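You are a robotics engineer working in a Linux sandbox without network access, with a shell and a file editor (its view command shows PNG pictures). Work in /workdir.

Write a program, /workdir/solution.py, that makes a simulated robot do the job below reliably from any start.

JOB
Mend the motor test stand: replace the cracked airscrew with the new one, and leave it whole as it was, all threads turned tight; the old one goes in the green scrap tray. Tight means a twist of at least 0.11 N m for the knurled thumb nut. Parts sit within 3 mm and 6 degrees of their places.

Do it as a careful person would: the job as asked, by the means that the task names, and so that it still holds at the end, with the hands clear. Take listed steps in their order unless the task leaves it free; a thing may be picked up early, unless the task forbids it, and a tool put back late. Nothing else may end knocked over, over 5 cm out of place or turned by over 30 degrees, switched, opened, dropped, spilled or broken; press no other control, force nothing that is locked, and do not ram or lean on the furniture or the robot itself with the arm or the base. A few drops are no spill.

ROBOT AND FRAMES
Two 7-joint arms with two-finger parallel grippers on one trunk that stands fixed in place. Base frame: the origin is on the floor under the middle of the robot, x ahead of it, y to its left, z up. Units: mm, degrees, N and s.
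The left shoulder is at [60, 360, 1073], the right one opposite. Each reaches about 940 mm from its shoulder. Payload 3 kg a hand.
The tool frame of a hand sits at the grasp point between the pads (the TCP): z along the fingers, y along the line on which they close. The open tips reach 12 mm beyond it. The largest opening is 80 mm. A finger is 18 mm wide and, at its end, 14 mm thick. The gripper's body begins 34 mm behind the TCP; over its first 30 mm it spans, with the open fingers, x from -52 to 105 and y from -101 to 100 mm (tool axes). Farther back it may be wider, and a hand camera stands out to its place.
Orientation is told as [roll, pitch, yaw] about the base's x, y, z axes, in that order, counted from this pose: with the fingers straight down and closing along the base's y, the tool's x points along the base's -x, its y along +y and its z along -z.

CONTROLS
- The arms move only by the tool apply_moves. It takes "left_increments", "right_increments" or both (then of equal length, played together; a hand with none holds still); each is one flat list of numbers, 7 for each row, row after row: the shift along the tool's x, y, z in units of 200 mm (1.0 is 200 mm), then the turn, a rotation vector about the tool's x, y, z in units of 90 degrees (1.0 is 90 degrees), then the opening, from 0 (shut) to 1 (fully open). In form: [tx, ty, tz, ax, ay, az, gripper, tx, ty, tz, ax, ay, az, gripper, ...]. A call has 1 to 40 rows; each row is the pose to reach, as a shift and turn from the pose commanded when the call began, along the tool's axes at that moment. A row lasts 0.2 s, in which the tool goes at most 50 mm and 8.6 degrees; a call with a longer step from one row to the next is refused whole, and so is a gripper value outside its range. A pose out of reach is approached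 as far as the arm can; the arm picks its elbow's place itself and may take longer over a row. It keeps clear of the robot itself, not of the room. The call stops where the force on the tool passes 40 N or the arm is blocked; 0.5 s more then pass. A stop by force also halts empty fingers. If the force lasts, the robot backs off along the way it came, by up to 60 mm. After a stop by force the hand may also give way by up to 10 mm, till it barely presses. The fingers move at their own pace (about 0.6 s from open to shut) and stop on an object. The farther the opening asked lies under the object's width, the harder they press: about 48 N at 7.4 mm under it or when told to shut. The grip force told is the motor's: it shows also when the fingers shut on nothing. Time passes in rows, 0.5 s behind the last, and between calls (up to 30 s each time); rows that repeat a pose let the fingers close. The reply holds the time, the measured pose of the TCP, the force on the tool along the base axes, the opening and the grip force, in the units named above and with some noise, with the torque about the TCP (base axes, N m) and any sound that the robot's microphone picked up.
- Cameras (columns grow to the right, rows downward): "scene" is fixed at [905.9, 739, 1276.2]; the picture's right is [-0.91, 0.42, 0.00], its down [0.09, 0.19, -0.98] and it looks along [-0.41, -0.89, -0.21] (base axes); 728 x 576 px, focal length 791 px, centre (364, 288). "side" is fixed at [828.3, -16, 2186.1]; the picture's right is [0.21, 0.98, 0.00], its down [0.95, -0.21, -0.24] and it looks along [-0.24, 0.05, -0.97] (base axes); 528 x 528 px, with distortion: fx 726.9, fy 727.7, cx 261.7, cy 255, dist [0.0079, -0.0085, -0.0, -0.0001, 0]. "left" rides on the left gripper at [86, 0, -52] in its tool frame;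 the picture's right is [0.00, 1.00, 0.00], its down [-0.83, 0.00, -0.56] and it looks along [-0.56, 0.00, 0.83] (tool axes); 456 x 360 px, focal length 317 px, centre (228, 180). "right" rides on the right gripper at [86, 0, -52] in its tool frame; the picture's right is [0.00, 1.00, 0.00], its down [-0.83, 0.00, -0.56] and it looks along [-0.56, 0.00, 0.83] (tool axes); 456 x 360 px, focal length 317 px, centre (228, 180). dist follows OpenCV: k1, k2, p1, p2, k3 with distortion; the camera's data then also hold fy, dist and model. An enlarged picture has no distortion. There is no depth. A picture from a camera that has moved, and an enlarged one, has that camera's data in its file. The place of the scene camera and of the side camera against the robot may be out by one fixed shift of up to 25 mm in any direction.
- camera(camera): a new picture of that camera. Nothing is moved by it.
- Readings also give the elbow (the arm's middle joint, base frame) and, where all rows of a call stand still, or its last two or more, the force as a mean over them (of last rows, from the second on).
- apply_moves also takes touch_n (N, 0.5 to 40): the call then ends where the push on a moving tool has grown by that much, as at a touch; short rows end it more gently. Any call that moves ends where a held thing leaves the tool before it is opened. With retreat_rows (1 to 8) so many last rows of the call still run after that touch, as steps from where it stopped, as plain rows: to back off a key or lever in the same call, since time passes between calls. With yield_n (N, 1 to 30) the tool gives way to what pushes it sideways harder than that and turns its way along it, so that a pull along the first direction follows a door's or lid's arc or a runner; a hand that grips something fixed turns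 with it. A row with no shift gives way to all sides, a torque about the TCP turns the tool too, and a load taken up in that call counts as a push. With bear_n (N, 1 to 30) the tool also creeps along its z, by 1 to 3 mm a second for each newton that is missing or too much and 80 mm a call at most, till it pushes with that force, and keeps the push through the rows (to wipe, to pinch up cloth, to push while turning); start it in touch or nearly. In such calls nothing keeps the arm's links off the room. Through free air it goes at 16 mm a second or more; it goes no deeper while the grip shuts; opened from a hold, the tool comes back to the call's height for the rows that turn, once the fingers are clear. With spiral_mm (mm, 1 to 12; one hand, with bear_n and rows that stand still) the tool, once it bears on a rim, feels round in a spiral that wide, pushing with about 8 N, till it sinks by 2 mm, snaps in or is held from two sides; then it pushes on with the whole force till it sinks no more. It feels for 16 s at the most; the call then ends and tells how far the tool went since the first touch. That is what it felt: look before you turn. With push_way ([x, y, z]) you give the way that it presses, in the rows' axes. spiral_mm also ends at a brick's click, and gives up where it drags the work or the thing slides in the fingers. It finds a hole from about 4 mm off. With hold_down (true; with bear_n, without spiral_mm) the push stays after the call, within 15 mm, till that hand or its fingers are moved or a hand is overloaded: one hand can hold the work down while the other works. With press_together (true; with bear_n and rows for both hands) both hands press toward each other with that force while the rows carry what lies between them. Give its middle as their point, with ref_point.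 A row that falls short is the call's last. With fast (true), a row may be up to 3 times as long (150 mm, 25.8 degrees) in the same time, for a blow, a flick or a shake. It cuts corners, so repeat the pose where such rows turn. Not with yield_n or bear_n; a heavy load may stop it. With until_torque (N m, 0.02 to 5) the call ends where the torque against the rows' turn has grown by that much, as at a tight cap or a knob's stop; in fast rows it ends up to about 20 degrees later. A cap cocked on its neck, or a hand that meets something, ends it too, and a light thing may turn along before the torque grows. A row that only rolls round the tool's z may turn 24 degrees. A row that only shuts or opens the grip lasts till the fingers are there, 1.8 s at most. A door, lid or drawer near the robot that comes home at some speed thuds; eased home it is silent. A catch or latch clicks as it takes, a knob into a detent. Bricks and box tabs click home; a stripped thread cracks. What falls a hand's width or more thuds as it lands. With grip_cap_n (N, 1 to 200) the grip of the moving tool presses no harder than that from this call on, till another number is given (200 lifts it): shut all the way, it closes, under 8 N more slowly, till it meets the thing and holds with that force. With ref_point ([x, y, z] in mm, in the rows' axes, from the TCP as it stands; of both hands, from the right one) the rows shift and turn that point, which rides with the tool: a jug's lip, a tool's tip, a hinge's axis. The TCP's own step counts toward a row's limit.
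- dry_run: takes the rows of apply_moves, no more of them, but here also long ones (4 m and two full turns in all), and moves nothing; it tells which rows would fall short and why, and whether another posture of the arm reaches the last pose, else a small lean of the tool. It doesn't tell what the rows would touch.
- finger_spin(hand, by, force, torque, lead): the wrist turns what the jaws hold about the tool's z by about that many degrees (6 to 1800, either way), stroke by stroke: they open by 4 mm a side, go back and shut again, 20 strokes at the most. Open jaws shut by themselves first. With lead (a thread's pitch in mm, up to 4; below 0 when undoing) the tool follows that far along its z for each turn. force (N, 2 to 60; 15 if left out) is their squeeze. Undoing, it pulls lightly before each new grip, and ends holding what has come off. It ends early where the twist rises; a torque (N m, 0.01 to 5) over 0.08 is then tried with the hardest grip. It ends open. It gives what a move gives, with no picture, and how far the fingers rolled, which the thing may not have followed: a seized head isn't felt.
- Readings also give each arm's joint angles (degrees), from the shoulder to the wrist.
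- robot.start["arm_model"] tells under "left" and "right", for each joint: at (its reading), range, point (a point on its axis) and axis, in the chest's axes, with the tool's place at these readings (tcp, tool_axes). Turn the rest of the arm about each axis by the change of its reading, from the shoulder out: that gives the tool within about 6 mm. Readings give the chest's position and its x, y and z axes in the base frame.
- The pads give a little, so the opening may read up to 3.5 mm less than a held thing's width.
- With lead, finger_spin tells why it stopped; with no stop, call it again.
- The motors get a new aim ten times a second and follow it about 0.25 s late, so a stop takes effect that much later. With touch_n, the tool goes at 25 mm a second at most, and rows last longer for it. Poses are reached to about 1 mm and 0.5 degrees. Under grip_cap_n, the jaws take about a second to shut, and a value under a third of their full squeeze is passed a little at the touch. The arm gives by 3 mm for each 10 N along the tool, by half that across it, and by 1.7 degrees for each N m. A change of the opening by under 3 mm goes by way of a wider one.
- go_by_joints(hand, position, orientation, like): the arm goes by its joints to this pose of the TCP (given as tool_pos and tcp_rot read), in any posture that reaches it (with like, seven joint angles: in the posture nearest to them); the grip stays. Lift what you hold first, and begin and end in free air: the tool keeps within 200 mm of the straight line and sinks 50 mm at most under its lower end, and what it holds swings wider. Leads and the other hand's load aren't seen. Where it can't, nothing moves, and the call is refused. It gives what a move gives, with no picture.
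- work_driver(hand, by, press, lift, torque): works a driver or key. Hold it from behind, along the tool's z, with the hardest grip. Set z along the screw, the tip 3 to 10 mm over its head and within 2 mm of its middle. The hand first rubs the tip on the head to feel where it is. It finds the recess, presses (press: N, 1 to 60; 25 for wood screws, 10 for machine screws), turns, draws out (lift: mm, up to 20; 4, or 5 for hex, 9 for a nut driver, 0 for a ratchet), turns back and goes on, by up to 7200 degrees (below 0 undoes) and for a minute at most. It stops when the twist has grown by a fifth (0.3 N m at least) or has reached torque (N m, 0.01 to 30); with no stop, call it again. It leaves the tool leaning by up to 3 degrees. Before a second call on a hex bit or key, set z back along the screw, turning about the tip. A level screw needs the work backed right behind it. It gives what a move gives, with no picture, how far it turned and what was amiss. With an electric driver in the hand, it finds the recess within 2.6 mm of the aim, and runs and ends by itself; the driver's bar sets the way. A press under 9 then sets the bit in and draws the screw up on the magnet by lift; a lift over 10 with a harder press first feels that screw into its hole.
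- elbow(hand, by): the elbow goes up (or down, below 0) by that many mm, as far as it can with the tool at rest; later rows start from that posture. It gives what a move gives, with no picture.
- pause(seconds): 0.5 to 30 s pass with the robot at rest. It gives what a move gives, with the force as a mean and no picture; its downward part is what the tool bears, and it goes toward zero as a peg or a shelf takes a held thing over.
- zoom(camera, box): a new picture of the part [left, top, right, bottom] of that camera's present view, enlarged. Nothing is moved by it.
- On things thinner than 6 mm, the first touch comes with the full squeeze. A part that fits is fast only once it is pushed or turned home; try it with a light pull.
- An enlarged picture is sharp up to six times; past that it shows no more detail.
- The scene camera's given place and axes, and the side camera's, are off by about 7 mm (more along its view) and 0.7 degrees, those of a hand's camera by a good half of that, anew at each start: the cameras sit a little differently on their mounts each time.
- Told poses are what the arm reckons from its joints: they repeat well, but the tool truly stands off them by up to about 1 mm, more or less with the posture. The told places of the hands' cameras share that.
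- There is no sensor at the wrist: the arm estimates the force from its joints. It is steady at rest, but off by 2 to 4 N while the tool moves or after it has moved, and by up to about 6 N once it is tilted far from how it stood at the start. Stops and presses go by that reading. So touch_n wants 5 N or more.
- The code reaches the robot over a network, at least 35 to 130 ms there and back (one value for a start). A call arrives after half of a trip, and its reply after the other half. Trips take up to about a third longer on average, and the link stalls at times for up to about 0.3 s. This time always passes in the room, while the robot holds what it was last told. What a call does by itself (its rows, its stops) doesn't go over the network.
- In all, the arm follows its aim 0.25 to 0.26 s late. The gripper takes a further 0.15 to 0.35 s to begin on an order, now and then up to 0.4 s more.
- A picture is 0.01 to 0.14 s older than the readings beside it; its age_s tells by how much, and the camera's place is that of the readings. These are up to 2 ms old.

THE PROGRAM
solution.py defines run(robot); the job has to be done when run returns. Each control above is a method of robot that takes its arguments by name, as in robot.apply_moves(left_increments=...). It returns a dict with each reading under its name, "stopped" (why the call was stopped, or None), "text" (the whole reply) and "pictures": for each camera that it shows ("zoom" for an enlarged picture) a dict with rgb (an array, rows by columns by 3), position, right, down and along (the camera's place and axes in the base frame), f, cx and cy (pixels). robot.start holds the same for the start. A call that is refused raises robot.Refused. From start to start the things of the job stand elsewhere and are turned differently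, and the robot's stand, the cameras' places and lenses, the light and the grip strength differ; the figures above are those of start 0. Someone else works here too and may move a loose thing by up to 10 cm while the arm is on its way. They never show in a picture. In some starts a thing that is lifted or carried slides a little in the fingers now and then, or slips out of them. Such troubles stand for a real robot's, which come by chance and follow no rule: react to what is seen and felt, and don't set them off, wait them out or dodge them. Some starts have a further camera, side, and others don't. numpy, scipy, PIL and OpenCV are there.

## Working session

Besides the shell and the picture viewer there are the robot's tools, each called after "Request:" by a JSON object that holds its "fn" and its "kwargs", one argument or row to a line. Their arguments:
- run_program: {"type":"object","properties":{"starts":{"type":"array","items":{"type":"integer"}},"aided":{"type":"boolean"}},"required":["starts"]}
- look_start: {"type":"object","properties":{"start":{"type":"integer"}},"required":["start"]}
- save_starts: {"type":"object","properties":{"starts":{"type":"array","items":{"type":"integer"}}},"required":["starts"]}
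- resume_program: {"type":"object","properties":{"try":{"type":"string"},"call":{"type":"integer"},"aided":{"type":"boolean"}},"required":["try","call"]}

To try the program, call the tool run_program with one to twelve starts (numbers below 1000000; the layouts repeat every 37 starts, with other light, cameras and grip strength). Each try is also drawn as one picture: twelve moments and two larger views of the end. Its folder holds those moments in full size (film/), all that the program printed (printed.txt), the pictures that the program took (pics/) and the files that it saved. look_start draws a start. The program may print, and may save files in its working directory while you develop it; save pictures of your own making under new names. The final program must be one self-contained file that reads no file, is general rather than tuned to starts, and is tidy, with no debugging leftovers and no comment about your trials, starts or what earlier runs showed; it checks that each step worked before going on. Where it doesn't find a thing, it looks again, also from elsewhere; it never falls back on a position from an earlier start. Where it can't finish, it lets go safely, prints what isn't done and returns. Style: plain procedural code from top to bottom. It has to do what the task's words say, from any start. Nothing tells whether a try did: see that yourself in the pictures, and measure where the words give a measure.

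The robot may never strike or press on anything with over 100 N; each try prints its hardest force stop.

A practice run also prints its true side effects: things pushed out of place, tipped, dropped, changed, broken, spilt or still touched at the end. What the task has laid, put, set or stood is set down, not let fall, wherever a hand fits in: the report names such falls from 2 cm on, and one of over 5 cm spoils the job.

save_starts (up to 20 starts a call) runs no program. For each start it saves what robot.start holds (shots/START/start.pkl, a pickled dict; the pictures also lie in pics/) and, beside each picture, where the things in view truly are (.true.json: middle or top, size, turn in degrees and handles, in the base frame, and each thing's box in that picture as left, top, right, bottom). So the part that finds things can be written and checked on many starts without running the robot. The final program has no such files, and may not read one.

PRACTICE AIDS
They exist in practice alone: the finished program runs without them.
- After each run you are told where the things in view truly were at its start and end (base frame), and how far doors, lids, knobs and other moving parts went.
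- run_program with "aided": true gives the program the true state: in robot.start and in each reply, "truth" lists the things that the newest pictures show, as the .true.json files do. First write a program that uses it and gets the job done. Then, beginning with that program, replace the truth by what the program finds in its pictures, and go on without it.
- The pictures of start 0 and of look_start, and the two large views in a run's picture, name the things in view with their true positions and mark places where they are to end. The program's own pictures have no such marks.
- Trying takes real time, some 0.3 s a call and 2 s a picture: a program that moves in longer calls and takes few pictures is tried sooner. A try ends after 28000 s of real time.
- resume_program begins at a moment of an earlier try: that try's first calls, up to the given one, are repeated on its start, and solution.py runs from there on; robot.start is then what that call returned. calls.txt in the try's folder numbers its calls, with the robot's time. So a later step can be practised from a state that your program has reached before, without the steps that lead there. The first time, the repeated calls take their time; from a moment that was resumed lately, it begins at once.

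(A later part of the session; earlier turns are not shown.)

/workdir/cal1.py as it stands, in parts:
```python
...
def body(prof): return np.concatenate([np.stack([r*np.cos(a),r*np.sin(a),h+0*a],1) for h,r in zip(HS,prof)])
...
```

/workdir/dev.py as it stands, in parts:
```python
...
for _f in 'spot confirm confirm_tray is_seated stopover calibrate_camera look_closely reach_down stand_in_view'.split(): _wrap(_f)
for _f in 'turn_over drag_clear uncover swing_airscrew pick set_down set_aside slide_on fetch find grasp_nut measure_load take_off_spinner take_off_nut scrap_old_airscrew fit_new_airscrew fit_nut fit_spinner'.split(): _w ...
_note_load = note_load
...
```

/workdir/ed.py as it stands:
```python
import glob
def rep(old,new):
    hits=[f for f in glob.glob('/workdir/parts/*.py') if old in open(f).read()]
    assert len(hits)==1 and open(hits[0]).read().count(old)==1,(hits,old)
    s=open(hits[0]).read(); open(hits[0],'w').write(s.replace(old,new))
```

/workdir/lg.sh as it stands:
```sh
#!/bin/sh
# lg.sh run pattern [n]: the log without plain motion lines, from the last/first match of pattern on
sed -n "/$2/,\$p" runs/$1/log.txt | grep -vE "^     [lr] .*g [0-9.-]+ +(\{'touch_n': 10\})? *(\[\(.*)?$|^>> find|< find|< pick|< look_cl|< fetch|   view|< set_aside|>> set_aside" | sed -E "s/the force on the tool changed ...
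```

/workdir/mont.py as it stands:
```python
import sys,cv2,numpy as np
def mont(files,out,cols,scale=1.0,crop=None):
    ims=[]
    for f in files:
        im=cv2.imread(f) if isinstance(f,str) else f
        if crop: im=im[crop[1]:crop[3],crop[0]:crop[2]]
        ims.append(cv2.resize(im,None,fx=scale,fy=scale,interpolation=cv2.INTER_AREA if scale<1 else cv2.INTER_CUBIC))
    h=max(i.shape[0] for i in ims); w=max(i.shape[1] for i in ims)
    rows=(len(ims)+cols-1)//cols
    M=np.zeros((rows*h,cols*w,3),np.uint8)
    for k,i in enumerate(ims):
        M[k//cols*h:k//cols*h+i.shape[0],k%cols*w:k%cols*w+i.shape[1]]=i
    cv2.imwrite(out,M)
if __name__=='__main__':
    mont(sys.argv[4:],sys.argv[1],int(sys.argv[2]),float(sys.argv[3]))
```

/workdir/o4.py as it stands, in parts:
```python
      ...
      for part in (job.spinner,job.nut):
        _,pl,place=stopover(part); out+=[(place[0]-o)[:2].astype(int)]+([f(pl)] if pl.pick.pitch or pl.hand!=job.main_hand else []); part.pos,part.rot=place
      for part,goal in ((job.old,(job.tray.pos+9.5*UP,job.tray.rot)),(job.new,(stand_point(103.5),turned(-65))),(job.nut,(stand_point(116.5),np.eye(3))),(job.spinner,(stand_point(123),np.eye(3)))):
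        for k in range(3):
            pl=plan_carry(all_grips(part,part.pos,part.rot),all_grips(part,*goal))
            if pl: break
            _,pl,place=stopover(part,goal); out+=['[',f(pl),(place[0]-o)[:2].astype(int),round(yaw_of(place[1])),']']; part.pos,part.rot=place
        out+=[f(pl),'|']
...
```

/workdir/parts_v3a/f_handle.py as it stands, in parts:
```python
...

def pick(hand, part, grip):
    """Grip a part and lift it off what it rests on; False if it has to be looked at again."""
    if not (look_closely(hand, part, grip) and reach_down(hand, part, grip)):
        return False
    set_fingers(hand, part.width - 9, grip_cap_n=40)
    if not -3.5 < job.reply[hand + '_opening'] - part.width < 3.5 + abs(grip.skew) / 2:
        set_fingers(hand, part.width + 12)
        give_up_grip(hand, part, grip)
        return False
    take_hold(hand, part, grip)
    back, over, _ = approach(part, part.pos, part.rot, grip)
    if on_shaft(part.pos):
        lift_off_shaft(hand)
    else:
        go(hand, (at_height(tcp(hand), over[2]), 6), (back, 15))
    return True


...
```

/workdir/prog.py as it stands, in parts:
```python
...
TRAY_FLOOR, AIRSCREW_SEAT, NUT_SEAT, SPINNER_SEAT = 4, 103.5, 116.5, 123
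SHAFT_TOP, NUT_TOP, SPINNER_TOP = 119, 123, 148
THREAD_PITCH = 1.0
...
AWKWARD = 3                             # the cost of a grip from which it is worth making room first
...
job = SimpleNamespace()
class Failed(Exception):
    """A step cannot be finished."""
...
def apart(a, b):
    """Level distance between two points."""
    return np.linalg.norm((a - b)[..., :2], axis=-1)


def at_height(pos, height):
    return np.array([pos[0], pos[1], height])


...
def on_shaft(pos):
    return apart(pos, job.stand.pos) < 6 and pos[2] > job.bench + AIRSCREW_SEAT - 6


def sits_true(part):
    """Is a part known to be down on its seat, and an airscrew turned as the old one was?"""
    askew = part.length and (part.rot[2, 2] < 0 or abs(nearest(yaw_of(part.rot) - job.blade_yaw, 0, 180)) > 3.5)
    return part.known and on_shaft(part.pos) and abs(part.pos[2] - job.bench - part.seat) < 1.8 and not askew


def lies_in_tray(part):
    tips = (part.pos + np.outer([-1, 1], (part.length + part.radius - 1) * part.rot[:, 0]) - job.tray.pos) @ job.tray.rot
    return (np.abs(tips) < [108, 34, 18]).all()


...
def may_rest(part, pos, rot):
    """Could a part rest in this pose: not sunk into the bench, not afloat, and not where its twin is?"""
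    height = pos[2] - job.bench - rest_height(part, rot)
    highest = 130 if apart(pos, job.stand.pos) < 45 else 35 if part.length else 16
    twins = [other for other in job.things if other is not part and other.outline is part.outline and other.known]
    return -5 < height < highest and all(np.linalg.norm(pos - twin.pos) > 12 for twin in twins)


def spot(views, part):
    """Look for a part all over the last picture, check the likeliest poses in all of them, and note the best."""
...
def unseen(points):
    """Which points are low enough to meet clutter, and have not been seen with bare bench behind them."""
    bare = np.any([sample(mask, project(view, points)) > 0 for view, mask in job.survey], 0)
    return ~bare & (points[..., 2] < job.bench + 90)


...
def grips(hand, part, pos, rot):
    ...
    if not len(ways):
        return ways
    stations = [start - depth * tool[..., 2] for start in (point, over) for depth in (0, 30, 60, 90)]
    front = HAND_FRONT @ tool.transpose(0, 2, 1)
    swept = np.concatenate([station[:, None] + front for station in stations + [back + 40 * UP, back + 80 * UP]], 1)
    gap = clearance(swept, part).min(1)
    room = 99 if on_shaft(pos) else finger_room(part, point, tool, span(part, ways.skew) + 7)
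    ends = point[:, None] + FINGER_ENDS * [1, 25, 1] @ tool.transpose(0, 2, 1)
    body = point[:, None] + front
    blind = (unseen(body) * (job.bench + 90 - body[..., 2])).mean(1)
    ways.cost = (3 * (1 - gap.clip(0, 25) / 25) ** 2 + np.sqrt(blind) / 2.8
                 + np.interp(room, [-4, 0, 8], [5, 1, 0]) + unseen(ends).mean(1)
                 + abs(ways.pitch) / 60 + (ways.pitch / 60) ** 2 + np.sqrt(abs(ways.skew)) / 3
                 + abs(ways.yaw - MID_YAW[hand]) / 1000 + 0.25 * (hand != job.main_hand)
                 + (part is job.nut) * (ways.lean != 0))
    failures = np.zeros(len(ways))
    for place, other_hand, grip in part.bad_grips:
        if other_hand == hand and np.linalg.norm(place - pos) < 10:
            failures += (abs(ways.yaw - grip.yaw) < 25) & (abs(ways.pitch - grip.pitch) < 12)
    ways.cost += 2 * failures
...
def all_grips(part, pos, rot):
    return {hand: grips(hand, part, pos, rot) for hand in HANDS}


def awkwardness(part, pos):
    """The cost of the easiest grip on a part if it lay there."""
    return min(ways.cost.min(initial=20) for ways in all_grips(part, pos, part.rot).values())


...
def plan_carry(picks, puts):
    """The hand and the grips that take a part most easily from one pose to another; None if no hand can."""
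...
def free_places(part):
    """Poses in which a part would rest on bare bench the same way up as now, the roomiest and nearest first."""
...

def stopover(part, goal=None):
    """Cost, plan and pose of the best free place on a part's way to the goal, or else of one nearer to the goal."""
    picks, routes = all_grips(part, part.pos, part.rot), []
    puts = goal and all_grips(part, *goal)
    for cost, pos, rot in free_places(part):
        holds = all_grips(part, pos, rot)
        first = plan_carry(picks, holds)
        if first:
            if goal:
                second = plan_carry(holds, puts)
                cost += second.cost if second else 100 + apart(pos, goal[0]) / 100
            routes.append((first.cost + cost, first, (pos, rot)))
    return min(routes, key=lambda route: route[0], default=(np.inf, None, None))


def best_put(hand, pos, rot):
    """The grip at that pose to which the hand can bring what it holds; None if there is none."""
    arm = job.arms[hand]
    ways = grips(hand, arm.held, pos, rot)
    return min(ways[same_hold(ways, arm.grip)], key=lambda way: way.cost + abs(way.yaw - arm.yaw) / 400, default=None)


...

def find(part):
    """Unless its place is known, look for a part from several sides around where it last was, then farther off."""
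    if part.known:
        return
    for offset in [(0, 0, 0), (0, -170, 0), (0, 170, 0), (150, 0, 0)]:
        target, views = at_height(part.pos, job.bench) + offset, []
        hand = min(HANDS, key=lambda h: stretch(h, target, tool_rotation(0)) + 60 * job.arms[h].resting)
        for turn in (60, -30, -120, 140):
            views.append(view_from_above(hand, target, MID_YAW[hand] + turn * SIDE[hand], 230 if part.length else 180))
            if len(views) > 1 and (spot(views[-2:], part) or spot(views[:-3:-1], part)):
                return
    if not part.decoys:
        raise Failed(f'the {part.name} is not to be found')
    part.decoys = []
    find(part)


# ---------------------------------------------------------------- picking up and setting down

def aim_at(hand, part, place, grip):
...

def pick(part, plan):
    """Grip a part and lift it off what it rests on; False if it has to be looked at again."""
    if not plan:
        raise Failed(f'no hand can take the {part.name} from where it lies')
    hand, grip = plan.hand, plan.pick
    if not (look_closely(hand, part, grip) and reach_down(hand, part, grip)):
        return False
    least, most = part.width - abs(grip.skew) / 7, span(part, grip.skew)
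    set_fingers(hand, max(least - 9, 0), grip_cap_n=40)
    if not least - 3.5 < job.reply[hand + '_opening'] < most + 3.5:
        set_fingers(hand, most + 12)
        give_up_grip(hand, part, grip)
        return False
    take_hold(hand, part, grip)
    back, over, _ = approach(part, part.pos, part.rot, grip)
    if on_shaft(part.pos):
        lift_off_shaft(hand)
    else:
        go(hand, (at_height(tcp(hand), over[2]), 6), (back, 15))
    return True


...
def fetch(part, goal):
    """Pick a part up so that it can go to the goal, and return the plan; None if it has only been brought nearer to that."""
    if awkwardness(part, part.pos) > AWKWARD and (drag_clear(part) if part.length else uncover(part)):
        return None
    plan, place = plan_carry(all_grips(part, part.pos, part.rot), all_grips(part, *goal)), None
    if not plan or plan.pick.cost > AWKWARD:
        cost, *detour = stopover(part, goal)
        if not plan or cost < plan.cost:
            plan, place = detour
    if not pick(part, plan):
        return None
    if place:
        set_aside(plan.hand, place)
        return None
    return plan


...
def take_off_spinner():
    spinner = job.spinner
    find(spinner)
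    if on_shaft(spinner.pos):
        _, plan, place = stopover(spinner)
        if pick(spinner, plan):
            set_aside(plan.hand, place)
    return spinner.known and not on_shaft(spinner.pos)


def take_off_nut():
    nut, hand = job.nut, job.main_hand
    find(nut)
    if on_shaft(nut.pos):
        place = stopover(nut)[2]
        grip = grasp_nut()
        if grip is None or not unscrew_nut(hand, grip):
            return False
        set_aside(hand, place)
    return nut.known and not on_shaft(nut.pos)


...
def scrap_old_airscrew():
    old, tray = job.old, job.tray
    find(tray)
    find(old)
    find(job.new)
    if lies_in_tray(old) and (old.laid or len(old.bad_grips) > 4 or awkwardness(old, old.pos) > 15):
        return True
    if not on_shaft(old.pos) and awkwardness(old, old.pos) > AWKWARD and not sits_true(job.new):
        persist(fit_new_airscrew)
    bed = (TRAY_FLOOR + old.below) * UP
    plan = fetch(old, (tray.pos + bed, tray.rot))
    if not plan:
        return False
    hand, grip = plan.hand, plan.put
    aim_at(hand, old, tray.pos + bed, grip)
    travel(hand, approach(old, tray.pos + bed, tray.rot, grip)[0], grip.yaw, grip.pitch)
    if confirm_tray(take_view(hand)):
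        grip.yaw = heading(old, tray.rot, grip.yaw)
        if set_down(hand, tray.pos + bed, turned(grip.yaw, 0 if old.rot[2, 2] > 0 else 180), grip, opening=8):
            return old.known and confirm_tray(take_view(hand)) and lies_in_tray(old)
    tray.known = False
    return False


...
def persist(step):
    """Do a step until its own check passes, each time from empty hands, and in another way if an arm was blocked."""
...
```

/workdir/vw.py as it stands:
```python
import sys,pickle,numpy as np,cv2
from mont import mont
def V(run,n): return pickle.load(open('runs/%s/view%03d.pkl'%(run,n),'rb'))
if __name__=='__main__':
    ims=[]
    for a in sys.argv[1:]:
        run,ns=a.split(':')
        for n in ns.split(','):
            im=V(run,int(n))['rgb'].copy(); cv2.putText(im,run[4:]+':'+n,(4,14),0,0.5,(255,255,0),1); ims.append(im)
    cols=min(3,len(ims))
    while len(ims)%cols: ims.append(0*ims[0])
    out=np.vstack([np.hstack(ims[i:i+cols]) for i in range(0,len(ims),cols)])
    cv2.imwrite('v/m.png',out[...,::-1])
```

View /workdir/v/m.png

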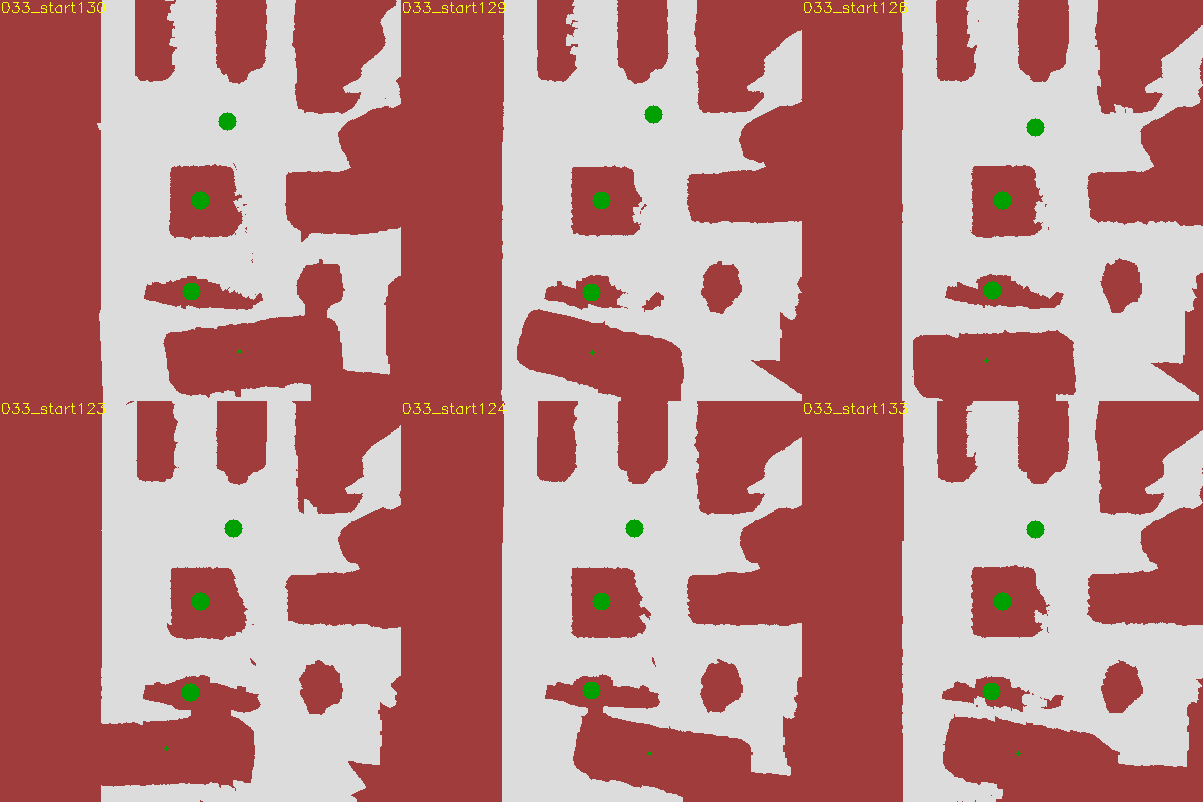

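```bash
cd /workdir; python3 - <<'E'
from ed import rep
rep("    return sorted(places, key=lambda place: place[0])[:40 if upright else 500]","    return sorted(places, key=lambda place: place[0])")
rep('''    picks, routes = all_grips(part, part.pos, part.rot), []
    puts = goal and all_grips(part, *goal)
    for cost, pos, rot in free_places(part):
        holds''','''    picks, routes = all_grips(part, part.pos, part.rot), [(np.inf, None, None)]
    puts = goal and all_grips(part, *goal)
    for cost, pos, rot in free_places(part)[:500]:
        if any(route[0] < cost for route in routes):
            break
        holds''')
rep("    return min(routes, key=lambda route: route[0], default=(np.inf, None, None))","    return min(routes, key=lambda route: route[0])")
E
cat parts/*.py > prog.py; grep -E "DROP|spot|truth" runs/033_start123/log.txt | cut -c1-140 | tail -32 | head -12;  grep -E "DROP|spot|truth|pick s|set_down l|set_down r" runs/033_start126/log.txt | cut -c1-160 | sed -n '/DROP 3/,$p' | head -24; python3 vw.py 033_start123:18,19,20 033_start126:43,44,45
```

```text
  < spot (view23,view24) cracked airscrew -> False @[ 569.6   29.6 1004.8] R(114.7,1.00)
   truth [535.  55. 878.] rel [ -75. -150.   10.] -15.0 tilt 31
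  < spot (view24,view23) cracked airscrew -> False @[ 569.6   29.6 1004.8] R(114.7,1.00)
   truth [535.  55. 878.] rel [ -75. -150.   10.] -15.0 tilt 31
  < spot (view24,view25) cracked airscrew -> False @[ 569.6   29.6 1004.8] R(114.7,1.00)
   truth [535.  55. 878.] rel [ -75. -150.   10.] -15.0 tilt 31
  < spot (view25,view24) cracked airscrew -> False @[ 569.6   29.6 1004.8] R(114.7,1.00)
   truth [535.  55. 878.] rel [ -75. -150.   10.] -15.0 tilt 31
  < spot (view26,view27) cracked airscrew -> False @[ 569.6   29.6 1004.8] R(114.7,1.00)
   truth [535.  55. 878.] rel [ -75. -150.   10.] -15.0 tilt 31
  < spot (view27,view26) cracked airscrew -> False @[ 569.6   29.6 1004.8] R(114.7,1.00)
   truth [535.  55. 878.] rel [ -75. -150.   10.] -15.0 tilt 31
DROP 3 spinner [  0.    0.1 143.5] t 707.3
  < spot (view33,view34) spinner -> False @[ 760.1   55.  1011.2] R(-0.0,1.00)
   truth [697. 214. 880.] rel [-63.1 159.2  12.3] 151.0 tilt 105
  < spot (view34,view33) spinner -> False @[ 760.1   55.  1011.2] R(-0.0,1.00)
   truth [697. 214. 880.] rel [-63.1 159.2  12.3] 151.0 tilt 105
  < spot (view34,view35) spinner -> False @[ 760.1   55.  1011.2] R(-0.0,1.00)
   truth [697. 214. 880.] rel [-63.1 159.2  12.3] 151.0 tilt 105
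  < spot (view35,view34) spinner -> False @[ 760.1   55.  1011.2] R(-0.0,1.00)
   truth [697. 214. 880.] rel [-63.1 159.2  12.3] 151.0 tilt 105
  < spot (view35,view36) spinner -> True @[693.4 206.3 881.7] R(61.7,-0.28)
   truth [697. 214. 880.] rel [-63.1 159.2  12.3] 151.0 tilt 105
>> pick spinner {hand=left cost=4.24 pick=G(y-118 p-31 l75 s0 c1.35) put=G(y-125 p75 l75 s0 c2.87)}
>> pick spinner {hand=left cost=4.38 pick=G(y55 p46 l-60 s0 c2.26) put=G(y55 p-60 l-60 s0 c2.12)}
>> pick spinner {hand=left cost=4.50 pick=G(y55 p31 l-75 s0 c1.57) put=G(y55 p-75 l-75 s0 c2.93)}
>> pick spinner {hand=left cost=1.30 pick=G(y-122 p-11 l95 s0 c0.75) put=G(y-90 p-11 l95 s0 c0.47)}
>> set_down left [760.1 194.8 881.7] R(90.0,-0.28) G(y-90 p-11 l95 s0 c0.47)
DROP 4 spinner [ -0.2 145.5  49.4] t 844.2
  < spot (view40,view41) spinner -> True @[760.5 199.8 878. ] R(89.7,-0.28)
   truth [760. 206. 880.] rel [ -0.1 151.2  12.3] -175.0 tilt 105
>> pick spinner {hand=left cost=4.06 pick=G(y-90 p-31 l75 s0 c1.10) put=G(y-125 p75 l75 s0 c2.87)}
DROP 5 spinner [ -0.2  -0.7 173.3] t 880.9
  < spot (view43,view44) spinner -> False @[ 759.9   54.1 1041.1] R(90.2,-0.28)
   truth [584. 302. 862.] rel [-176.1  247.2   -5.7] 39.0 tilt 105
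  < spot (view44,view43) spinner -> False @[ 759.9   54.1 1041.1] R(90.2,-0.28)
```

View /workdir/v/m.png

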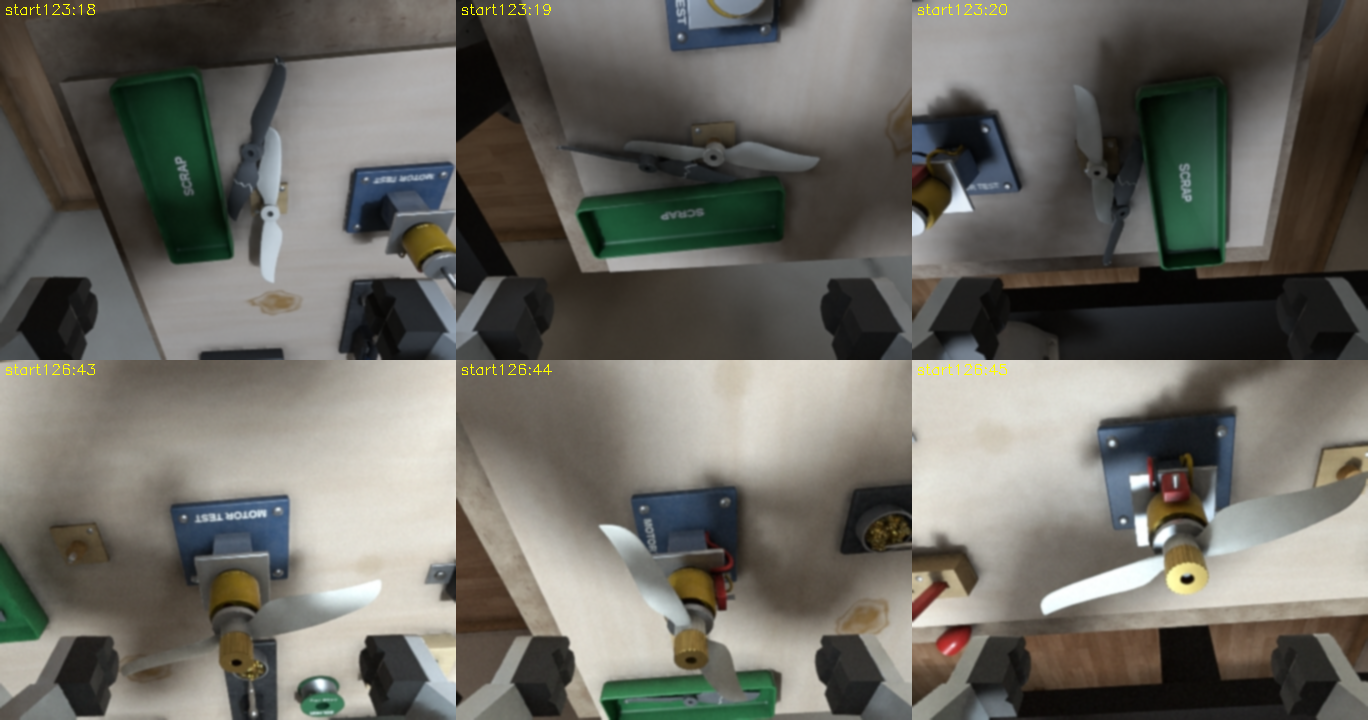

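```bash
cd /workdir; ./lg.sh 033_start126 "spot (view35,view36)" 28 200 | grep -vE "STATE|fit_spinner|>> fetch"
```

```text
  < spot (view35,view36) spinner -> True @[693.4 206.3 881.7] R(61.7,-0.28)
   truth [697. 214. 880.] rel [-63.1 159.2  12.3] 151.0 tilt 105
>> pick spinner {hand=left cost=4.24 pick=G(y-118 p-31 l75 s0 c1.35) put=G(y-125 p75 l75 s0 c2.87)}
  < confirm view37 spinner -> True @[694.4 210.1 881.7] R(54.9,-0.28)
     l 753.9 [704.0, 223.4, 926.3] [-0.6, -31.1, -124.7] j-9,39,18 o 44.5 g 0.0 {'touch_n': 10} ["stopped in row 6 (left hand): touch
  < reach_down left spinner G(y-125 p-31 l75 s0 c1.35) -> False @[694.4 210.1 881.7] R(54.9,-0.28)
>> pick spinner {hand=left cost=4.38 pick=G(y55 p46 l-60 s0 c2.26) put=G(y55 p-60 l-60 s0 c2.12)}
     l 769.0 [711.6, 233.5, 947.2] [0.3, 45.7, 55.3] j0,44,0 o 44.5 g 0.0 {'touch_n': 10} ["stopped in row 23 (left hand): touch
>> pick spinner {hand=left cost=4.50 pick=G(y55 p31 l-75 s0 c1.57) put=G(y55 p-75 l-75 s0 c2.93)}
  < confirm view38 spinner -> True @[693.5 208.  881.7] R(57.8,-0.28)
     l 781.6 [704.5, 222.0, 927.2] [0.3, 30.8, 57.7] j6,36,-1 o 34.0 g 0.3 {'touch_n': 10} ["stopped in row 6 (left hand): touch
  < reach_down left spinner G(y58 p31 l-75 s0 c1.57) -> False @[693.5 208.  881.7] R(57.8,-0.28)
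  < stopover spinner ([760.1  54.8 990.7],R(-0.0,1.00)) -> (5.74,{hand=left cost=1.30 pick=G(y-122 p-11 l95 s0 c0.75) put=G(y-90 p-11 l95 s0 c0.47)},([760.1 194.8 881.7],R(90.0,-0.28))) @[693.5 208.  
>> pick spinner {hand=left cost=1.30 pick=G(y-122 p-11 l95 s0 c0.75) put=G(y-90 p-11 l95 s0 c0.47)}
  < confirm view39 spinner -> True @[694.  209.6 881.7] R(55.5,-0.28)
```

```bash
cd /workdir; python3 - <<'E'
from ed import rep
rep('''    body = point[:, None] + front
    blind = (unseen(body) * (job.bench + 90 - body[..., 2])).mean(1)
    ways.cost = (3 * (1 - gap.clip(0, 25) / 25) ** 2 + np.sqrt(blind) / 2.8
''','''    body = np.concatenate([station[:, None] + front for station in (point, back)], 1)
    blind = unseen(body) * (job.bench + CLUTTER_TOP - body[..., 2]) / CLUTTER_TOP
    ways.cost = (3 * (1 - gap.clip(0, 25) / 25) ** 2 + 3.5 * np.sqrt(blind.mean(1)) + 4 * blind.max(1) ** 3
''')
rep("    return ~bare & (points[..., 2] < job.bench + 90)","    return ~bare & (points[..., 2] < job.bench + CLUTTER_TOP)")
rep("SHAFT_TOP, NUT_TOP, SPINNER_TOP = 119, 123, 148","SHAFT_TOP, NUT_TOP, SPINNER_TOP, CLUTTER_TOP = 119, 123, 148, 90")
rep('''def awkwardness(part, pos):
    """The cost of the easiest grip on a part if it lay there."""
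    return min(ways.cost.min(initial=20) for ways in all_grips(part, pos, part.rot).values())
''','''def least_cost(choices):
    return min(ways.cost.min(initial=20) for ways in choices.values())


def awkwardness(part, pos):
    """The cost of the easiest grip on a part if it lay there."""
    return least_cost(all_grips(part, pos, part.rot))
''')
import re
s=open('parts/d_plan.py').read()
a=s.index('def stopover('); b=s.index('def best_put')
s=s[:a]+'''def route(part, goal=None):
    """The easiest first carry of a part: straight to the goal, or to a free place on the way. Gives plan and place."""
    picks, puts = all_grips(part, part.pos, part.rot), goal and all_grips(part, *goal)
    plan, place = goal and plan_carry(picks, puts), None
    best, least = plan.cost - 1 if plan else np.inf, least_cost(picks) + (least_cost(puts) if goal else 0)
    for cost, pos, rot in free_places(part)[:500]:
        if cost + least > best:
            break
        holds = all_grips(part, pos, rot)
        first, second = plan_carry(picks, holds), goal and plan_carry(holds, puts)
        if goal:
            cost += second.cost if second else 100 + apart(pos, goal[0]) / 100
        if first and first.cost + cost < best:
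            best, plan, place = first.cost + cost, first, (pos, rot)
    if not plan:
        raise Failed(f'no hand can take the {part.name} from where it lies')
    return plan, place


'''+s[b:]
open('parts/d_plan.py','w').write(s)
rep('''def pick(part, plan):
    """Grip a part and lift it off what it rests on; False if it has to be looked at again."""
    if not plan:
        raise Failed(f'no hand can take the {part.name} from where it lies')
    hand, grip = plan.hand, plan.pick
''','''def pick(hand, part, grip):
    """Grip a part and lift it off what it rests on; False if it has to be looked at again."""
''')
rep('''    plan, place = plan_carry(all_grips(part, part.pos, part.rot), all_grips(part, *goal)), None
    if not plan or plan.pick.cost > AWKWARD:
        cost, *detour = stopover(part, goal)
        if not plan or cost < plan.cost:
            plan, place = detour
    if not pick(part, plan):
''','''    plan, place = route(part, goal)
    if not pick(plan.hand, part, plan.pick):
''')
rep('''        _, plan, place = stopover(spinner)
        if pick(spinner, plan):''','''        plan, place = route(spinner)
        if pick(plan.hand, spinner, plan.pick):''')
rep("place = stopover(nut)[2]","place = route(nut)[1]")
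rep('''    return -5 < height < highest and''','''    lowest = -5 if part.length or not unseen(at_height(pos, job.bench)[None])[0] else -25
    return lowest < height < highest and''')
rep('''    """Could a part rest in this pose: not sunk into the bench, not afloat, and not where its twin is?"""''','''    """Could a part rest in this pose: not sunk into bare bench, not afloat, and not where its twin is?"""''')
rep('''    find(tray)
    find(old)
    find(job.new)
    if lies_in_tray(old) and (old.laid or len(old.bad_grips) > 4 or awkwardness(old, old.pos) > 15):
        return True
    if not on_shaft(old.pos) and awkwardness(old, old.pos) > AWKWARD and not sits_true(job.new):
        persist(fit_new_airscrew)
''','''    find(tray)
    find(job.new)
    if search(old) and lies_in_tray(old) and (old.laid or len(old.bad_grips) > 4 or awkwardness(old, old.pos) > 15):
        return True
    if not sits_true(job.new) and (not old.known or not on_shaft(old.pos) and awkwardness(old, old.pos) > AWKWARD):
        persist(fit_new_airscrew)       # which may lie over the old one, or in the hand's way
        old.known = False
        return False
    find(old)
''')
rep('''def find(part):
    """Unless its place is known, look for a part from several sides around where it last was, then farther off."""
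    if part.known:
        return
''','''def search(part):
    """Unless its place is known, look for a part from several sides around where it last was, then farther off."""
    if part.known:
        return True
''')
rep('''spot(views[:-3:-1], part)):
                return
    if not part.decoys:
        raise Failed(f'the {part.name} is not to be found')
    part.decoys = []
    find(part)
''','''spot(views[:-3:-1], part)):
                return True
    doubts, part.decoys = part.decoys, []
    return bool(doubts) and search(part)


def find(part):
    if not search(part):
        raise Failed(f'the {part.name} is not to be found')
''')
E
sed -i 's/stopover/route/; s/fetch find/fetch search/' dev.py; sed -i 's/\^>> find|< find/^>> search|< search/' lg.sh
cat parts/*.py > prog.py
python3 - <<'E'
s=open('/workdir/o4.py').read()
s=s.replace("_,pl,place=stopover(part)","pl,place=route(part)").replace("""            pl=plan_carry(all_grips(part,part.pos,part.rot),all_grips(part,*goal))
            if pl: break
            _,pl,place=stopover(part,goal); out""","""            pl,place=route(part,goal)
            if not place: break
            out""")
open('/workdir/o4.py','w').write(s)
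E
(python3 o4.py $(seq 0 18) > o4a.out 2>&1 & python3 o4.py $(seq 19 36) > o4b.out 2>&1; wait); cat o4a.out o4b.out | sed 's/ p0//g' | cut -c1-200
```

```text
0 [610 155] l [  87 -233] [ 50 110] [ 20 160] l y-65>y0 c0.0 | l y0>y-65 c1.1 | l y-80>y-80 c0.0 | l y-155>y-155 c0.1 | 17.2
1 [710  55] l [  73 -220] [ 50 110] [ 20 160] r y-65 p5>y5 p5 c0.5 | l y0>y-65 c1.1 | l y-80>y-80 c0.0 | l y-155>y-155 c0.1 | 11.7
2 [710  55] l [  32 -223] [ 50 110] [ 20 160] r y115 p-5>y180 p-5 c0.4 | l y0>y-65 c1.1 | l y-80>y-80 c0.0 | l y-155>y-155 c0.1 | 11.8
3 [610 105] l [  20 -207] [ 50 110] [ 20 160] l y-65>y1 c0.0 | l y0>y-65 c1.5 | l y-80>y-80 c0.0 | l y-155>y-155 c0.1 | 17.9
4 [610  55] l [  96 -224] [ 50 110] [ 20 160] r y115>y9 c0.3 | l y0>y-65 c1.1 | l y-80>y-80 c0.0 | l y-155>y-155 c0.1 | 21.0
5 [660   5] l [ -18 -237] [ 50 110] [ 20 160] r y115>y175 c0.3 | l y0>y-65 c1.1 | l y-80>y-80 c0.0 | l y-155>y-155 c0.1 | 15.8
6 [710 205] l [  -5 -246] [ 50 110] [ 20 160] l y-65>y-3 c0.0 | l y0>y-65 c1.1 | l y-80>y-80 c0.0 | l y-155>y-155 c0.1 | 13.2
7 [710 105] l [   0 -251] [ 50 110] [ 20 160] l y-65 p-15>y5 p-15 c0.3 | l y0>y-65 c1.1 | l y-80>y-80 c0.0 | l y-155>y-155 c0.1 | 12.4
8 [760 155] l [  86 -209] [ 50 110] [ 20 160] [ l y-65>y-90 c0.0 [-120 -180] 90 ] r y90 p20>y181 p20 c2.4 | l y0>y-65 c1.1 | l y-80>y-80 c0.0 | l y-155>y-155 c0.1 | 12.2
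9 [710 155] l [  20 -223] [ 50 110] [ 20 160] l y-65 p-5>y-7 p-5 c0.1 | l y0>y-65 c1.1 | l y-80>y-80 c0.0 | l y-155>y-155 c0.1 | 13.2
10 [760 155] l [  35 -241] [ 50 110] [ 20 160] [ l y-65>y-30 c0.0 [-60 120] 150 ] l y-30 p25>y-181 p25 c0.6 | l y0>y-65 c1.1 | l y-80>y-80 c0.0 | l y-155>y-155 c0.1 | 12.2
11 [760 105] l [  48 -216] [ 50 110] [ 20 160] [ l y-65>y-75 c0.0 [-100   60] 105 ] r y105 p-5>y3 p-5 c1.4 | l y0 p-5>y-65 p-5 c1.3 | l y-80>y-80 c0.0 | l y-155>y-155 c0.1 | 12.0
12 [610 205] l [ -48 -221] [ 50 110] [ 20 160] l y-65>y3 c0.0 | l y0>y-65 c1.1 | l y-80>y-80 c0.0 | l y-155>y-155 c0.1 | 16.1
13 [610 205] l [  75 -231] [ 50 110] [ 20 160] l y-65>y-10 c0.0 | l y0>y-65 c1.1 | l y-80>y-80 c0.0 | l y-155>y-155 c0.1 | 15.2
14 [710 105] l [  19 -243] [ 50 110] [ 20 160] l y-65 p20>y-170 p20 c0.4 | l y0>y-65 c1.1 | l y-80>y-80 c0.0 | l y-155>y-155 c0.1 | 12.0
15 [760  55] l [ -20 -242] [ 50 110] [ 20 160] [ l y-65>y-90 c0.0 [-80  80] 90 ] r y90 p-5>y2 p-5 c1.3 | l y0 p-10>y-65 p-10 c1.6 | l y-80>y-80 c0.0 | l y-155>y-155 c0.1 | 9.8
16 [660 155] l [ -19 -231] [ 50 110] [ 20 160] l y-65>y-1 c0.0 | l y0>y-65 c1.1 | l y-80>y-80 c0.0 | l y-155>y-155 c0.1 | 13.9
17 [710  55] l [  80 -221] [ 50 110] [ 20 160] r y-65 p5>y-4 p5 c0.5 | l y0>y-65 c1.1 | l y-80>y-80 c0.0 | l y-155>y-155 c0.1 | 11.6
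18 [760 105] l [ -11 -227] [ 50 110] [ 20 160] [ l y-65>y-30 c0.0 [-60 120] 150 ] l y-210 p20>y-194 p20 c0.7 | l y0 p-5>y-65 p-5 c1.3 | l y-80>y-80 c0.0 | l y-155>y-155 c0.1 | 10.7
19 [760  55] l [  59 -226] [ 50 110] [ 20 160] [ l y-65>y-90 c0.0 [-80  80] 90 ] r y90 p-5>y7 p-5 c1.3 | l y0 p-10>y-65 p-10 c1.6 | l y-80>y-80 c0.0 | l y-155>y-155 c0.1 | 11.3
20 [660   5] l [ -12 -224] [ 50 110] [ 20 160] r y115>y182 c0.3 | l y0>y-65 c1.1 | l y-80>y-80 c0.0 | l y-155>y-155 c0.1 | 16.8
21 [710  55] l [ -48 -233] [ 50 110] [ 20 160] l y-65 p-10>y9 p-10 c0.2 | l y0>y-65 c1.1 | l y-80>y-80 c0.0 | l y-155>y-155 c0.1 | 11.6
22 [760 105] l [  28 -229] [ 50 110] [ 20 160] [ l y-65>y-75 c0.0 [-100   60] 105 ] r y105 p-5>y172 p-5 c1.4 | l y0 p-5>y-65 p-5 c1.3 | l y-80>y-80 c0.0 | l y-155>y-155 c0.1 | 11.2
23 [660 105] l [ -21 -229] [ 50 110] [ 20 160] l y-65>y14 c0.0 | l y0>y-65 c1.1 | l y-80>y-80 c0.0 | l y-155>y-155 c0.1 | 17.1
24 [710  55] l [  76 -233] [ 50 110] [ 20 160] r y-65 p5>y-5 p5 c0.5 | l y0>y-65 c1.1 | l y-80>y-80 c0.0 | l y-155>y-155 c0.1 | 12.6
25 [760 105] l [  24 -222] [ 50 110] [ 20 160] [ l y-65>y-75 c0.0 [-100   60] 105 ] r y105 p-5>y181 p-5 c1.4 | l y0 p-5>y-65 p-5 c1.3 | l y-80>y-80 c0.0 | l y-155>y-155 c0.1 | 12.4
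26 [660 155] l [  79 -241] [ 50 110] [ 20 160] l y-65 p-10>y-4 p-10 c0.2 | l y0>y-65 c1.1 | l y-80>y-80 c0.0 | l y-155>y-155 c0.1 | 15.1
27 [660 155] l [ -23 -229] [ 50 110] [ 20 160] l y-65>y-15 c0.0 | l y0>y-65 c1.1 | l y-80>y-80 c0.0 | l y-155>y-155 c0.1 | 15.2
28 [710  55] l [  69 -226] [ 50 110] [ 20 160] r y-65 p5>y-11 p5 c0.5 | l y0>y-65 c1.4 | l y-80>y-80 c0.0 | l y-155>y-155 c0.1 | 13.7
29 [760  55] l [  49 -218] [ 50 110] [ 20 160] [ l y-65>y-90 c0.0 [-80  80] 90 ] r y90 p-5>y-9 p-5 c1.3 | l y0 p-10>y-65 p-10 c1.8 | l y-80>y-80 c0.0 | l y-155>y-155 c0.1 | 10.8
30 [660  55] l [  18 -230] [ 50 110] [ 20 160] l y-65 p-10>y-12 p-10 c0.2 | l y0>y-65 c1.1 | l y-80>y-80 c0.0 | l y-155>y-155 c0.1 | 15.8
31 [710 205] l [  42 -237] [ 50 110] [ 20 160] l y-65 p-5>y7 p-5 c0.1 | l y0>y-65 c1.1 | l y-80>y-80 c0.0 | l y-155>y-155 c0.1 | 13.2
32 [710   5] l [  90 -226] [ 50 110] [ 20 160] r y115>y173 c0.3 | l y0 p-10>y-65 p-10 c1.6 | l y-80>y-80 c0.0 | l y-155>y-155 c0.1 | 11.5
33 [660 105] l [  39 -236] [ 50 110] [ 20 160] l y-65 p-5>y-7 p-5 c0.1 | l y0>y-65 c1.1 | l y-80>y-80 c0.0 | l y-155>y-155 c0.1 | 14.5
34 [710   5] l [ -42 -226] [ 50 110] [ 20 160] r y115>y167 c0.3 | l y0 p-10>y-65 p-10 c1.6 | l y-80>y-80 c0.0 | l y-155>y-155 c0.1 | 11.0
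35 [660 105] l [ -23 -251] [ 50 110] [ 20 160] l y-65>y4 c0.0 | l y0>y-65 c1.1 | l y-80>y-80 c0.0 | l y-155>y-155 c0.1 | 14.1
36 [760  55] l [  20 -243] [ 50 110] [ 20 160] [ l y-65>y-90 c0.0 [-80  80] 90 ] r y90 p-5>y186 p-5 c1.3 | l y0 p-10>y-65 p-10 c1.6 | l y-80>y-80 c0.0 | l y-155>y-155 c0.1 | 10.2
```

```bash
cd /workdir; grep -E "STATE|DROP" runs/033_start123/log.txt | tail -3; grep -E "STATE|DROP" runs/033_start126/log.txt | tail -3; n=$(grep STATE runs/033_start126/log.txt | tail -1 | cut -d' ' -f2); python3 mk.py 033_start126 st$(printf %02d $n) fit_spinner; cp solution.py s126.py;  n=$(grep STATE runs/033_start123/log.txt | tail -1 | cut -d' ' -f2); python3 mk.py 033_start123 st$(printf %02d $n) scrap_old_airscrew
```

```text
STATE 4 scrap_old_airscrew 331.7
DROP 1 cracked airscrew [ -40.5 -175.4  136.8] t 350.5
STATE 5 scrap_old_airscrew 350.5
STATE 14 fit_spinner 844.2
DROP 5 spinner [ -0.2  -0.7 173.3] t 880.9
STATE 15 fit_spinner 880.9
resume 033_start126 call ['199'] t 880.9
resume 033_start123 call ['72'] t 350.5
```

Request:
{"fn": "resume_program", "kwargs": {
  "try": "033_start123",
  "call": 72,
  "aided": true
}}

```text
start 123: the program ran to its end; ended at 871 s after 126 calls; force stops 0; side effects: none; picture: runs/034_start123/film.png
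truly, at the start (base frame, mm): new airscrew middle [600.0, 70.0, 890.0], turned 0.0 degrees; spinner middle [610.0, 205.0, 998.0], turned -90.0 degrees; cracked airscrew middle [610.0, 205.0, 971.0], turned -65.0 degrees; green scrap tray top [562.0, -16.0, 872.0], turned 93.0 degrees; stick cell middle [535.0, 410.0, 906.0], turned -90.0 degrees; stick cell middle [535.0, 442.0, 906.0], turned 0.0 degrees; stick cell middle [535.0, 474.0, 906.0], turned -90.0 degrees; stick cell middle [535.0, 506.0, 906.0], turned 90.0 degrees; stick cell middle [535.0, 538.0, 906.0], turned 0.0 degrees; stick cell middle [535.0, 570.0, 906.0], turned -90.0 degrees; field pack plug middle [535.0, 606.0, 900.0], turned -90.0 degrees; speed controller board middle [790.0, 390.0, 882.0], turned -90.0 degrees; field pack lead middle [568.0, 636.0, 903.0]; brass wool ball middle [770.0, 210.0, 888.0], turned -90.0 degrees; balance plug middle [535.0, 640.0, 897.0], turned -90.0 degrees; scrap tray middle [562.0, -16.0, 880.0], turned 93.0 degrees
truly, at the end (base frame, mm): new airscrew middle [610.0, 205.0, 971.0], turned -65.0 degrees; spinner middle [610.0, 205.0, 998.0], turned -90.0 degrees; cracked airscrew middle [562.0, -15.0, 877.0], turned 3.0 degrees; green scrap tray top [562.0, -16.0, 872.0], turned 93.0 degrees; stick cell middle [535.0, 442.0, 906.0], turned 0.0 degrees; stick cell middle [535.0, 410.0, 906.0], turned -90.0 degrees; stick cell middle [535.0, 474.0, 906.0], turned -90.0 degrees; stick cell middle [535.0, 506.0, 906.0], turned 90.0 degrees; stick cell middle [535.0, 538.0, 906.0], turned 0.0 degrees; stick cell middle [535.0, 570.0, 906.0], turned -90.0 degrees; field pack plug middle [535.0, 606.0, 900.0], turned -90.0 degrees; balance plug middle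 [535.0, 640.0, 897.0], turned -90.0 degrees; field pack lead middle [568.0, 636.0, 903.0]; balance lead middle [536.0, 688.0, 894.0]; nut driver middle [755.0, 520.0, 877.0], turned 180.0 degrees; field pack middle [665.0, 705.0, 882.0], turned 180.0 degrees
truly, parts that move: temperature dial turns from 0 (shut) to 240 (open) degrees: 0 at the start, 0 to 0 on the way, 0 at the end; fume fan switch turns from -12 (shut) to 12 (open) degrees: -12 at the start, -12 to -12 on the way, -12 at the end; fan rotor turns from 0 (shut) to 360 (open) degrees: 0 at the start, 0 to 0 on the way, 0 at the end; soldering station switch turns from -12 (shut) to 12 (open) degrees: -12 at the start, -12 to -12 on the way, -12 at the end; top steel drawer cabinet drawer slides from 0 (shut) to 315 (open) mm: 0 at the start, 0 to 0 on the way, 0 at the end
The stand is mended.
t 870.8 real 1098 views 34
```

```bash
cd /workdir; cp s126.py solution.py
```

```text
(no output)
```

Request:
{"fn": "resume_program", "kwargs": {
  "try": "033_start126",
  "call": 199,
  "aided": true
}}

```text
start 126: the program ran to its end; ended at 2022 s after 224 calls; force stops 0; side effects: none; picture: runs/035_start126/film.png
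truly, at the start (base frame, mm): new airscrew middle [750.0, -80.0, 890.0], turned 0.0 degrees; spinner middle [760.0, 55.0, 998.0], turned -90.0 degrees; cracked airscrew middle [760.0, 55.0, 971.0], turned -65.0 degrees; green scrap tray top [740.0, -187.0, 872.0], turned -88.0 degrees; stick cell middle [685.0, 260.0, 906.0], turned -90.0 degrees; stick cell middle [685.0, 292.0, 906.0], turned 0.0 degrees; scrap tray middle [740.0, -187.0, 880.0], turned -88.0 degrees; stick cell middle [685.0, 324.0, 906.0], turned -90.0 degrees; stick cell middle [685.0, 356.0, 906.0], turned 90.0 degrees; stick cell middle [685.0, 388.0, 906.0], turned 0.0 degrees; stick cell middle [685.0, 420.0, 906.0], turned -90.0 degrees
truly, at the end (base frame, mm): new airscrew middle [760.0, 54.0, 971.0], turned -65.0 degrees; knurled thumb nut middle [760.0, 55.0, 984.0], turned -117.0 degrees; spinner middle [760.0, 55.0, 998.0], turned 130.0 degrees; cracked airscrew middle [742.0, -190.0, 877.0], turned 2.0 degrees; green scrap tray top [740.0, -187.0, 872.0], turned -88.0 degrees; stick cell middle [685.0, 420.0, 906.0], turned -90.0 degrees; stick cell middle [685.0, 388.0, 906.0], turned 0.0 degrees; field pack plug middle [685.0, 456.0, 900.0], turned -90.0 degrees; stick cell middle [685.0, 356.0, 906.0], turned 90.0 degrees; balance plug middle [685.0, 490.0, 897.0], turned -90.0 degrees; stick cell middle [683.0, 325.0, 906.0], turned -90.0 degrees; balance lead middle [686.0, 538.0, 894.0]; stick cell middle [685.0, 292.0, 906.0], turned 0.0 degrees; field pack lead middle [718.0, 486.0, 903.0]; stick cell middle [685.0, 262.0, 906.0], turned -90.0 degrees
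truly, parts that move: temperature dial turns from 0 (shut) to 240 (open) degrees: 0 at the start, 0 to 0 on the way, 0 at the end; fume fan switch turns from -12 (shut) to 12 (open) degrees: -12 at the start, -12 to -12 on the way, -12 at the end; fan rotor turns from 0 (shut) to 360 (open) degrees: 0 at the start, 0 to 0 on the way, 0 at the end
The stand is mended.
t 2021.8 real 1715 views 49
```

```bash
cd /workdir; ./lg.sh 035_start126 "STATE 1" 400 165 | grep -E "STATE|>> pick|set_down l|set_down r|slide_on|stopped in|reach_down.*False|spot.*True|confirm.*False" | grep -v "'touch_n': 6" | head -70
```

```text
STATE 1 fit_spinner 880.9
  < spot (view11,view12) spinner -> True @[576.4 309.8 857.8] R(-58.9,0.13)
>> pick left spinner G(y-59 p13 l-70 s0 c4.30)
STATE 2 fit_spinner 1008.9
>> pick left spinner G(y-65 p0 l0 s0 c3.38)
     l 1022.5 [580.8, 307.7, 880.4] [0.4, -0.2, -64.8] j34,15,-28 o 45.2 g 0.0 {'touch_n': 10} ["stopped in row 12 (left hand): touch
  < reach_down left spinner G(y-65 p0 l0 s0 c3.38) -> False @[580.6 307.7 862.4] R(-0.0,1.00)
STATE 3 fit_spinner 1024.3
>> pick left spinner G(y-125 p0 l0 s0 c3.55)
STATE 4 fit_spinner 1035.9
>> pick left spinner G(y-157 p31 l-75 s0 c4.21)
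STATE 5 fit_spinner 1075.1
>> pick left spinner G(y48 p26 l-80 s0 c4.80)
STATE 6 fit_spinner 1119.5
>> pick left spinner G(y-55 p26 l-80 s0 c3.76)
STATE 7 fit_spinner 1160.5
>> pick left spinner G(y-54 p26 l-80 s0 c4.60)
     l 1195.8 [591.1, 293.0, 914.4] [0.6, 25.8, -54.4] j31,21,-20 o 34.3 g 0.1 {'touch_n': 10} ["stopped in row 5 (left hand): touch
  < reach_down left spinner G(y-54 p26 l-80 s0 c4.60) -> False @[580.7 307.6 863.2] R(-54.4,-0.28)
STATE 8 fit_spinner 1197.2
>> pick left spinner G(y-54 p26 l-80 s0 c6.56)
     l 1232.1 [591.8, 294.1, 912.2] [2.1, 25.2, -53.8] j31,20,-20 o 34.3 g 0.0 {'touch_n': 10} ["stopped in row 5 (left hand): touch
  < reach_down left spinner G(y-54 p26 l-80 s0 c6.56) -> False @[580.7 307.8 862.7] R(-54.4,-0.28)
STATE 9 fit_spinner 1233.5
>> pick left spinner G(y-54 p26 l-80 s0 c8.60)
     l 1268.9 [591.2, 294.0, 913.8] [1.4, 25.3, -53.7] j31,20,-19 o 34.3 g 0.0 {'touch_n': 10} ["stopped in row 5 (left hand): touch
  < reach_down left spinner G(y-54 p26 l-80 s0 c8.60) -> False @[580.6 307.7 863.2] R(-54.4,-0.28)
STATE 10 fit_spinner 1270.4
>> pick left spinner G(y-54 p11 l-95 s0 c5.77)
     l 1314.5 [581.4, 307.9, 881.7] [0.3, 10.8, -53.9] j28,16,-20 o 34.0 g 0.1 {'touch_n': 10} ["stopped in row 12 (left hand): touch
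  < reach_down left spinner G(y-54 p11 l-95 s0 c5.77) -> False @[580.6 307.8 864.1] R(-54.0,-0.28)
STATE 11 fit_spinner 1316.3
>> pick left spinner G(y-54 p31 l-75 s0 c10.83)
     l 1359.0 [593.7, 290.2, 915.6] [1.6, 30.3, -54.3] j31,23,-19 o 34.0 g 0.0 {'touch_n': 10} ["stopped in row 4 (left hand): touch
  < reach_down left spinner G(y-55 p31 l-75 s0 c10.83) -> False @[580.5 307.6 863.1] R(-54.6,-0.28)
STATE 12 fit_spinner 1361.4
>> pick left spinner G(y-205 p-1 l105 s30 c5.63)
>> set_down left [780.1 174.8 881.7] R(60.0,-0.28) G(y-90 p-1 l105 s30 c2.67)
STATE 13 fit_spinner 1429.3
STATE 14 fit_spinner 1496.4
  < spot (view27,view28) new airscrew -> True @[759.7  55.8 971.2] R(-155.4,1.00)
>> pick left spinner G(y-62 p-1 l105 s0 c0.20)
>> set_down left [740.1 174.8 881.7] R(150.0,-0.28) G(y-30 p-1 l105 s0 c0.11)
STATE 15 fit_spinner 1563.6
>> pick left spinner G(y-208 p46 l-60 s0 c1.72)
>> set_down left [760.1 174.8 881.7] R(150.0,-0.28) G(y-210 p46 l-60 s0 c1.69)
STATE 16 fit_nut 1626.7
STATE 17 fit_nut 1653.5
  < spot (view33,view34) new airscrew -> True @[760.5  57.1 971.2] R(-62.7,1.00)
STATE 18 fit_spinner 1706.1
STATE 19 fit_spinner 1772.5
  < spot (view39,view40) new airscrew -> True @[760.9  56.8 971.2] R(-108.6,1.00)
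>> pick left spinner G(y-209 p41 l-65 s0 c1.42)
>> set_down left [760.1 174.8 881.7] R(60.0,-0.28) G(y60 p41 l-65 s0 c2.51)
STATE 20 fit_nut 1851.1
STATE 21 fit_nut 1873.2
  < spot (view43,view44) new airscrew -> True @[759.8  56.7 971.2] R(-65.0,1.00)
STATE 22 fit_spinner 1939.2
>> pick left spinner G(y60 p31 l-75 s0 c1.87)
>> slide_on left G(y55 p-75 l-75 s0 c2.93) 14
  < slide_on -> True
```

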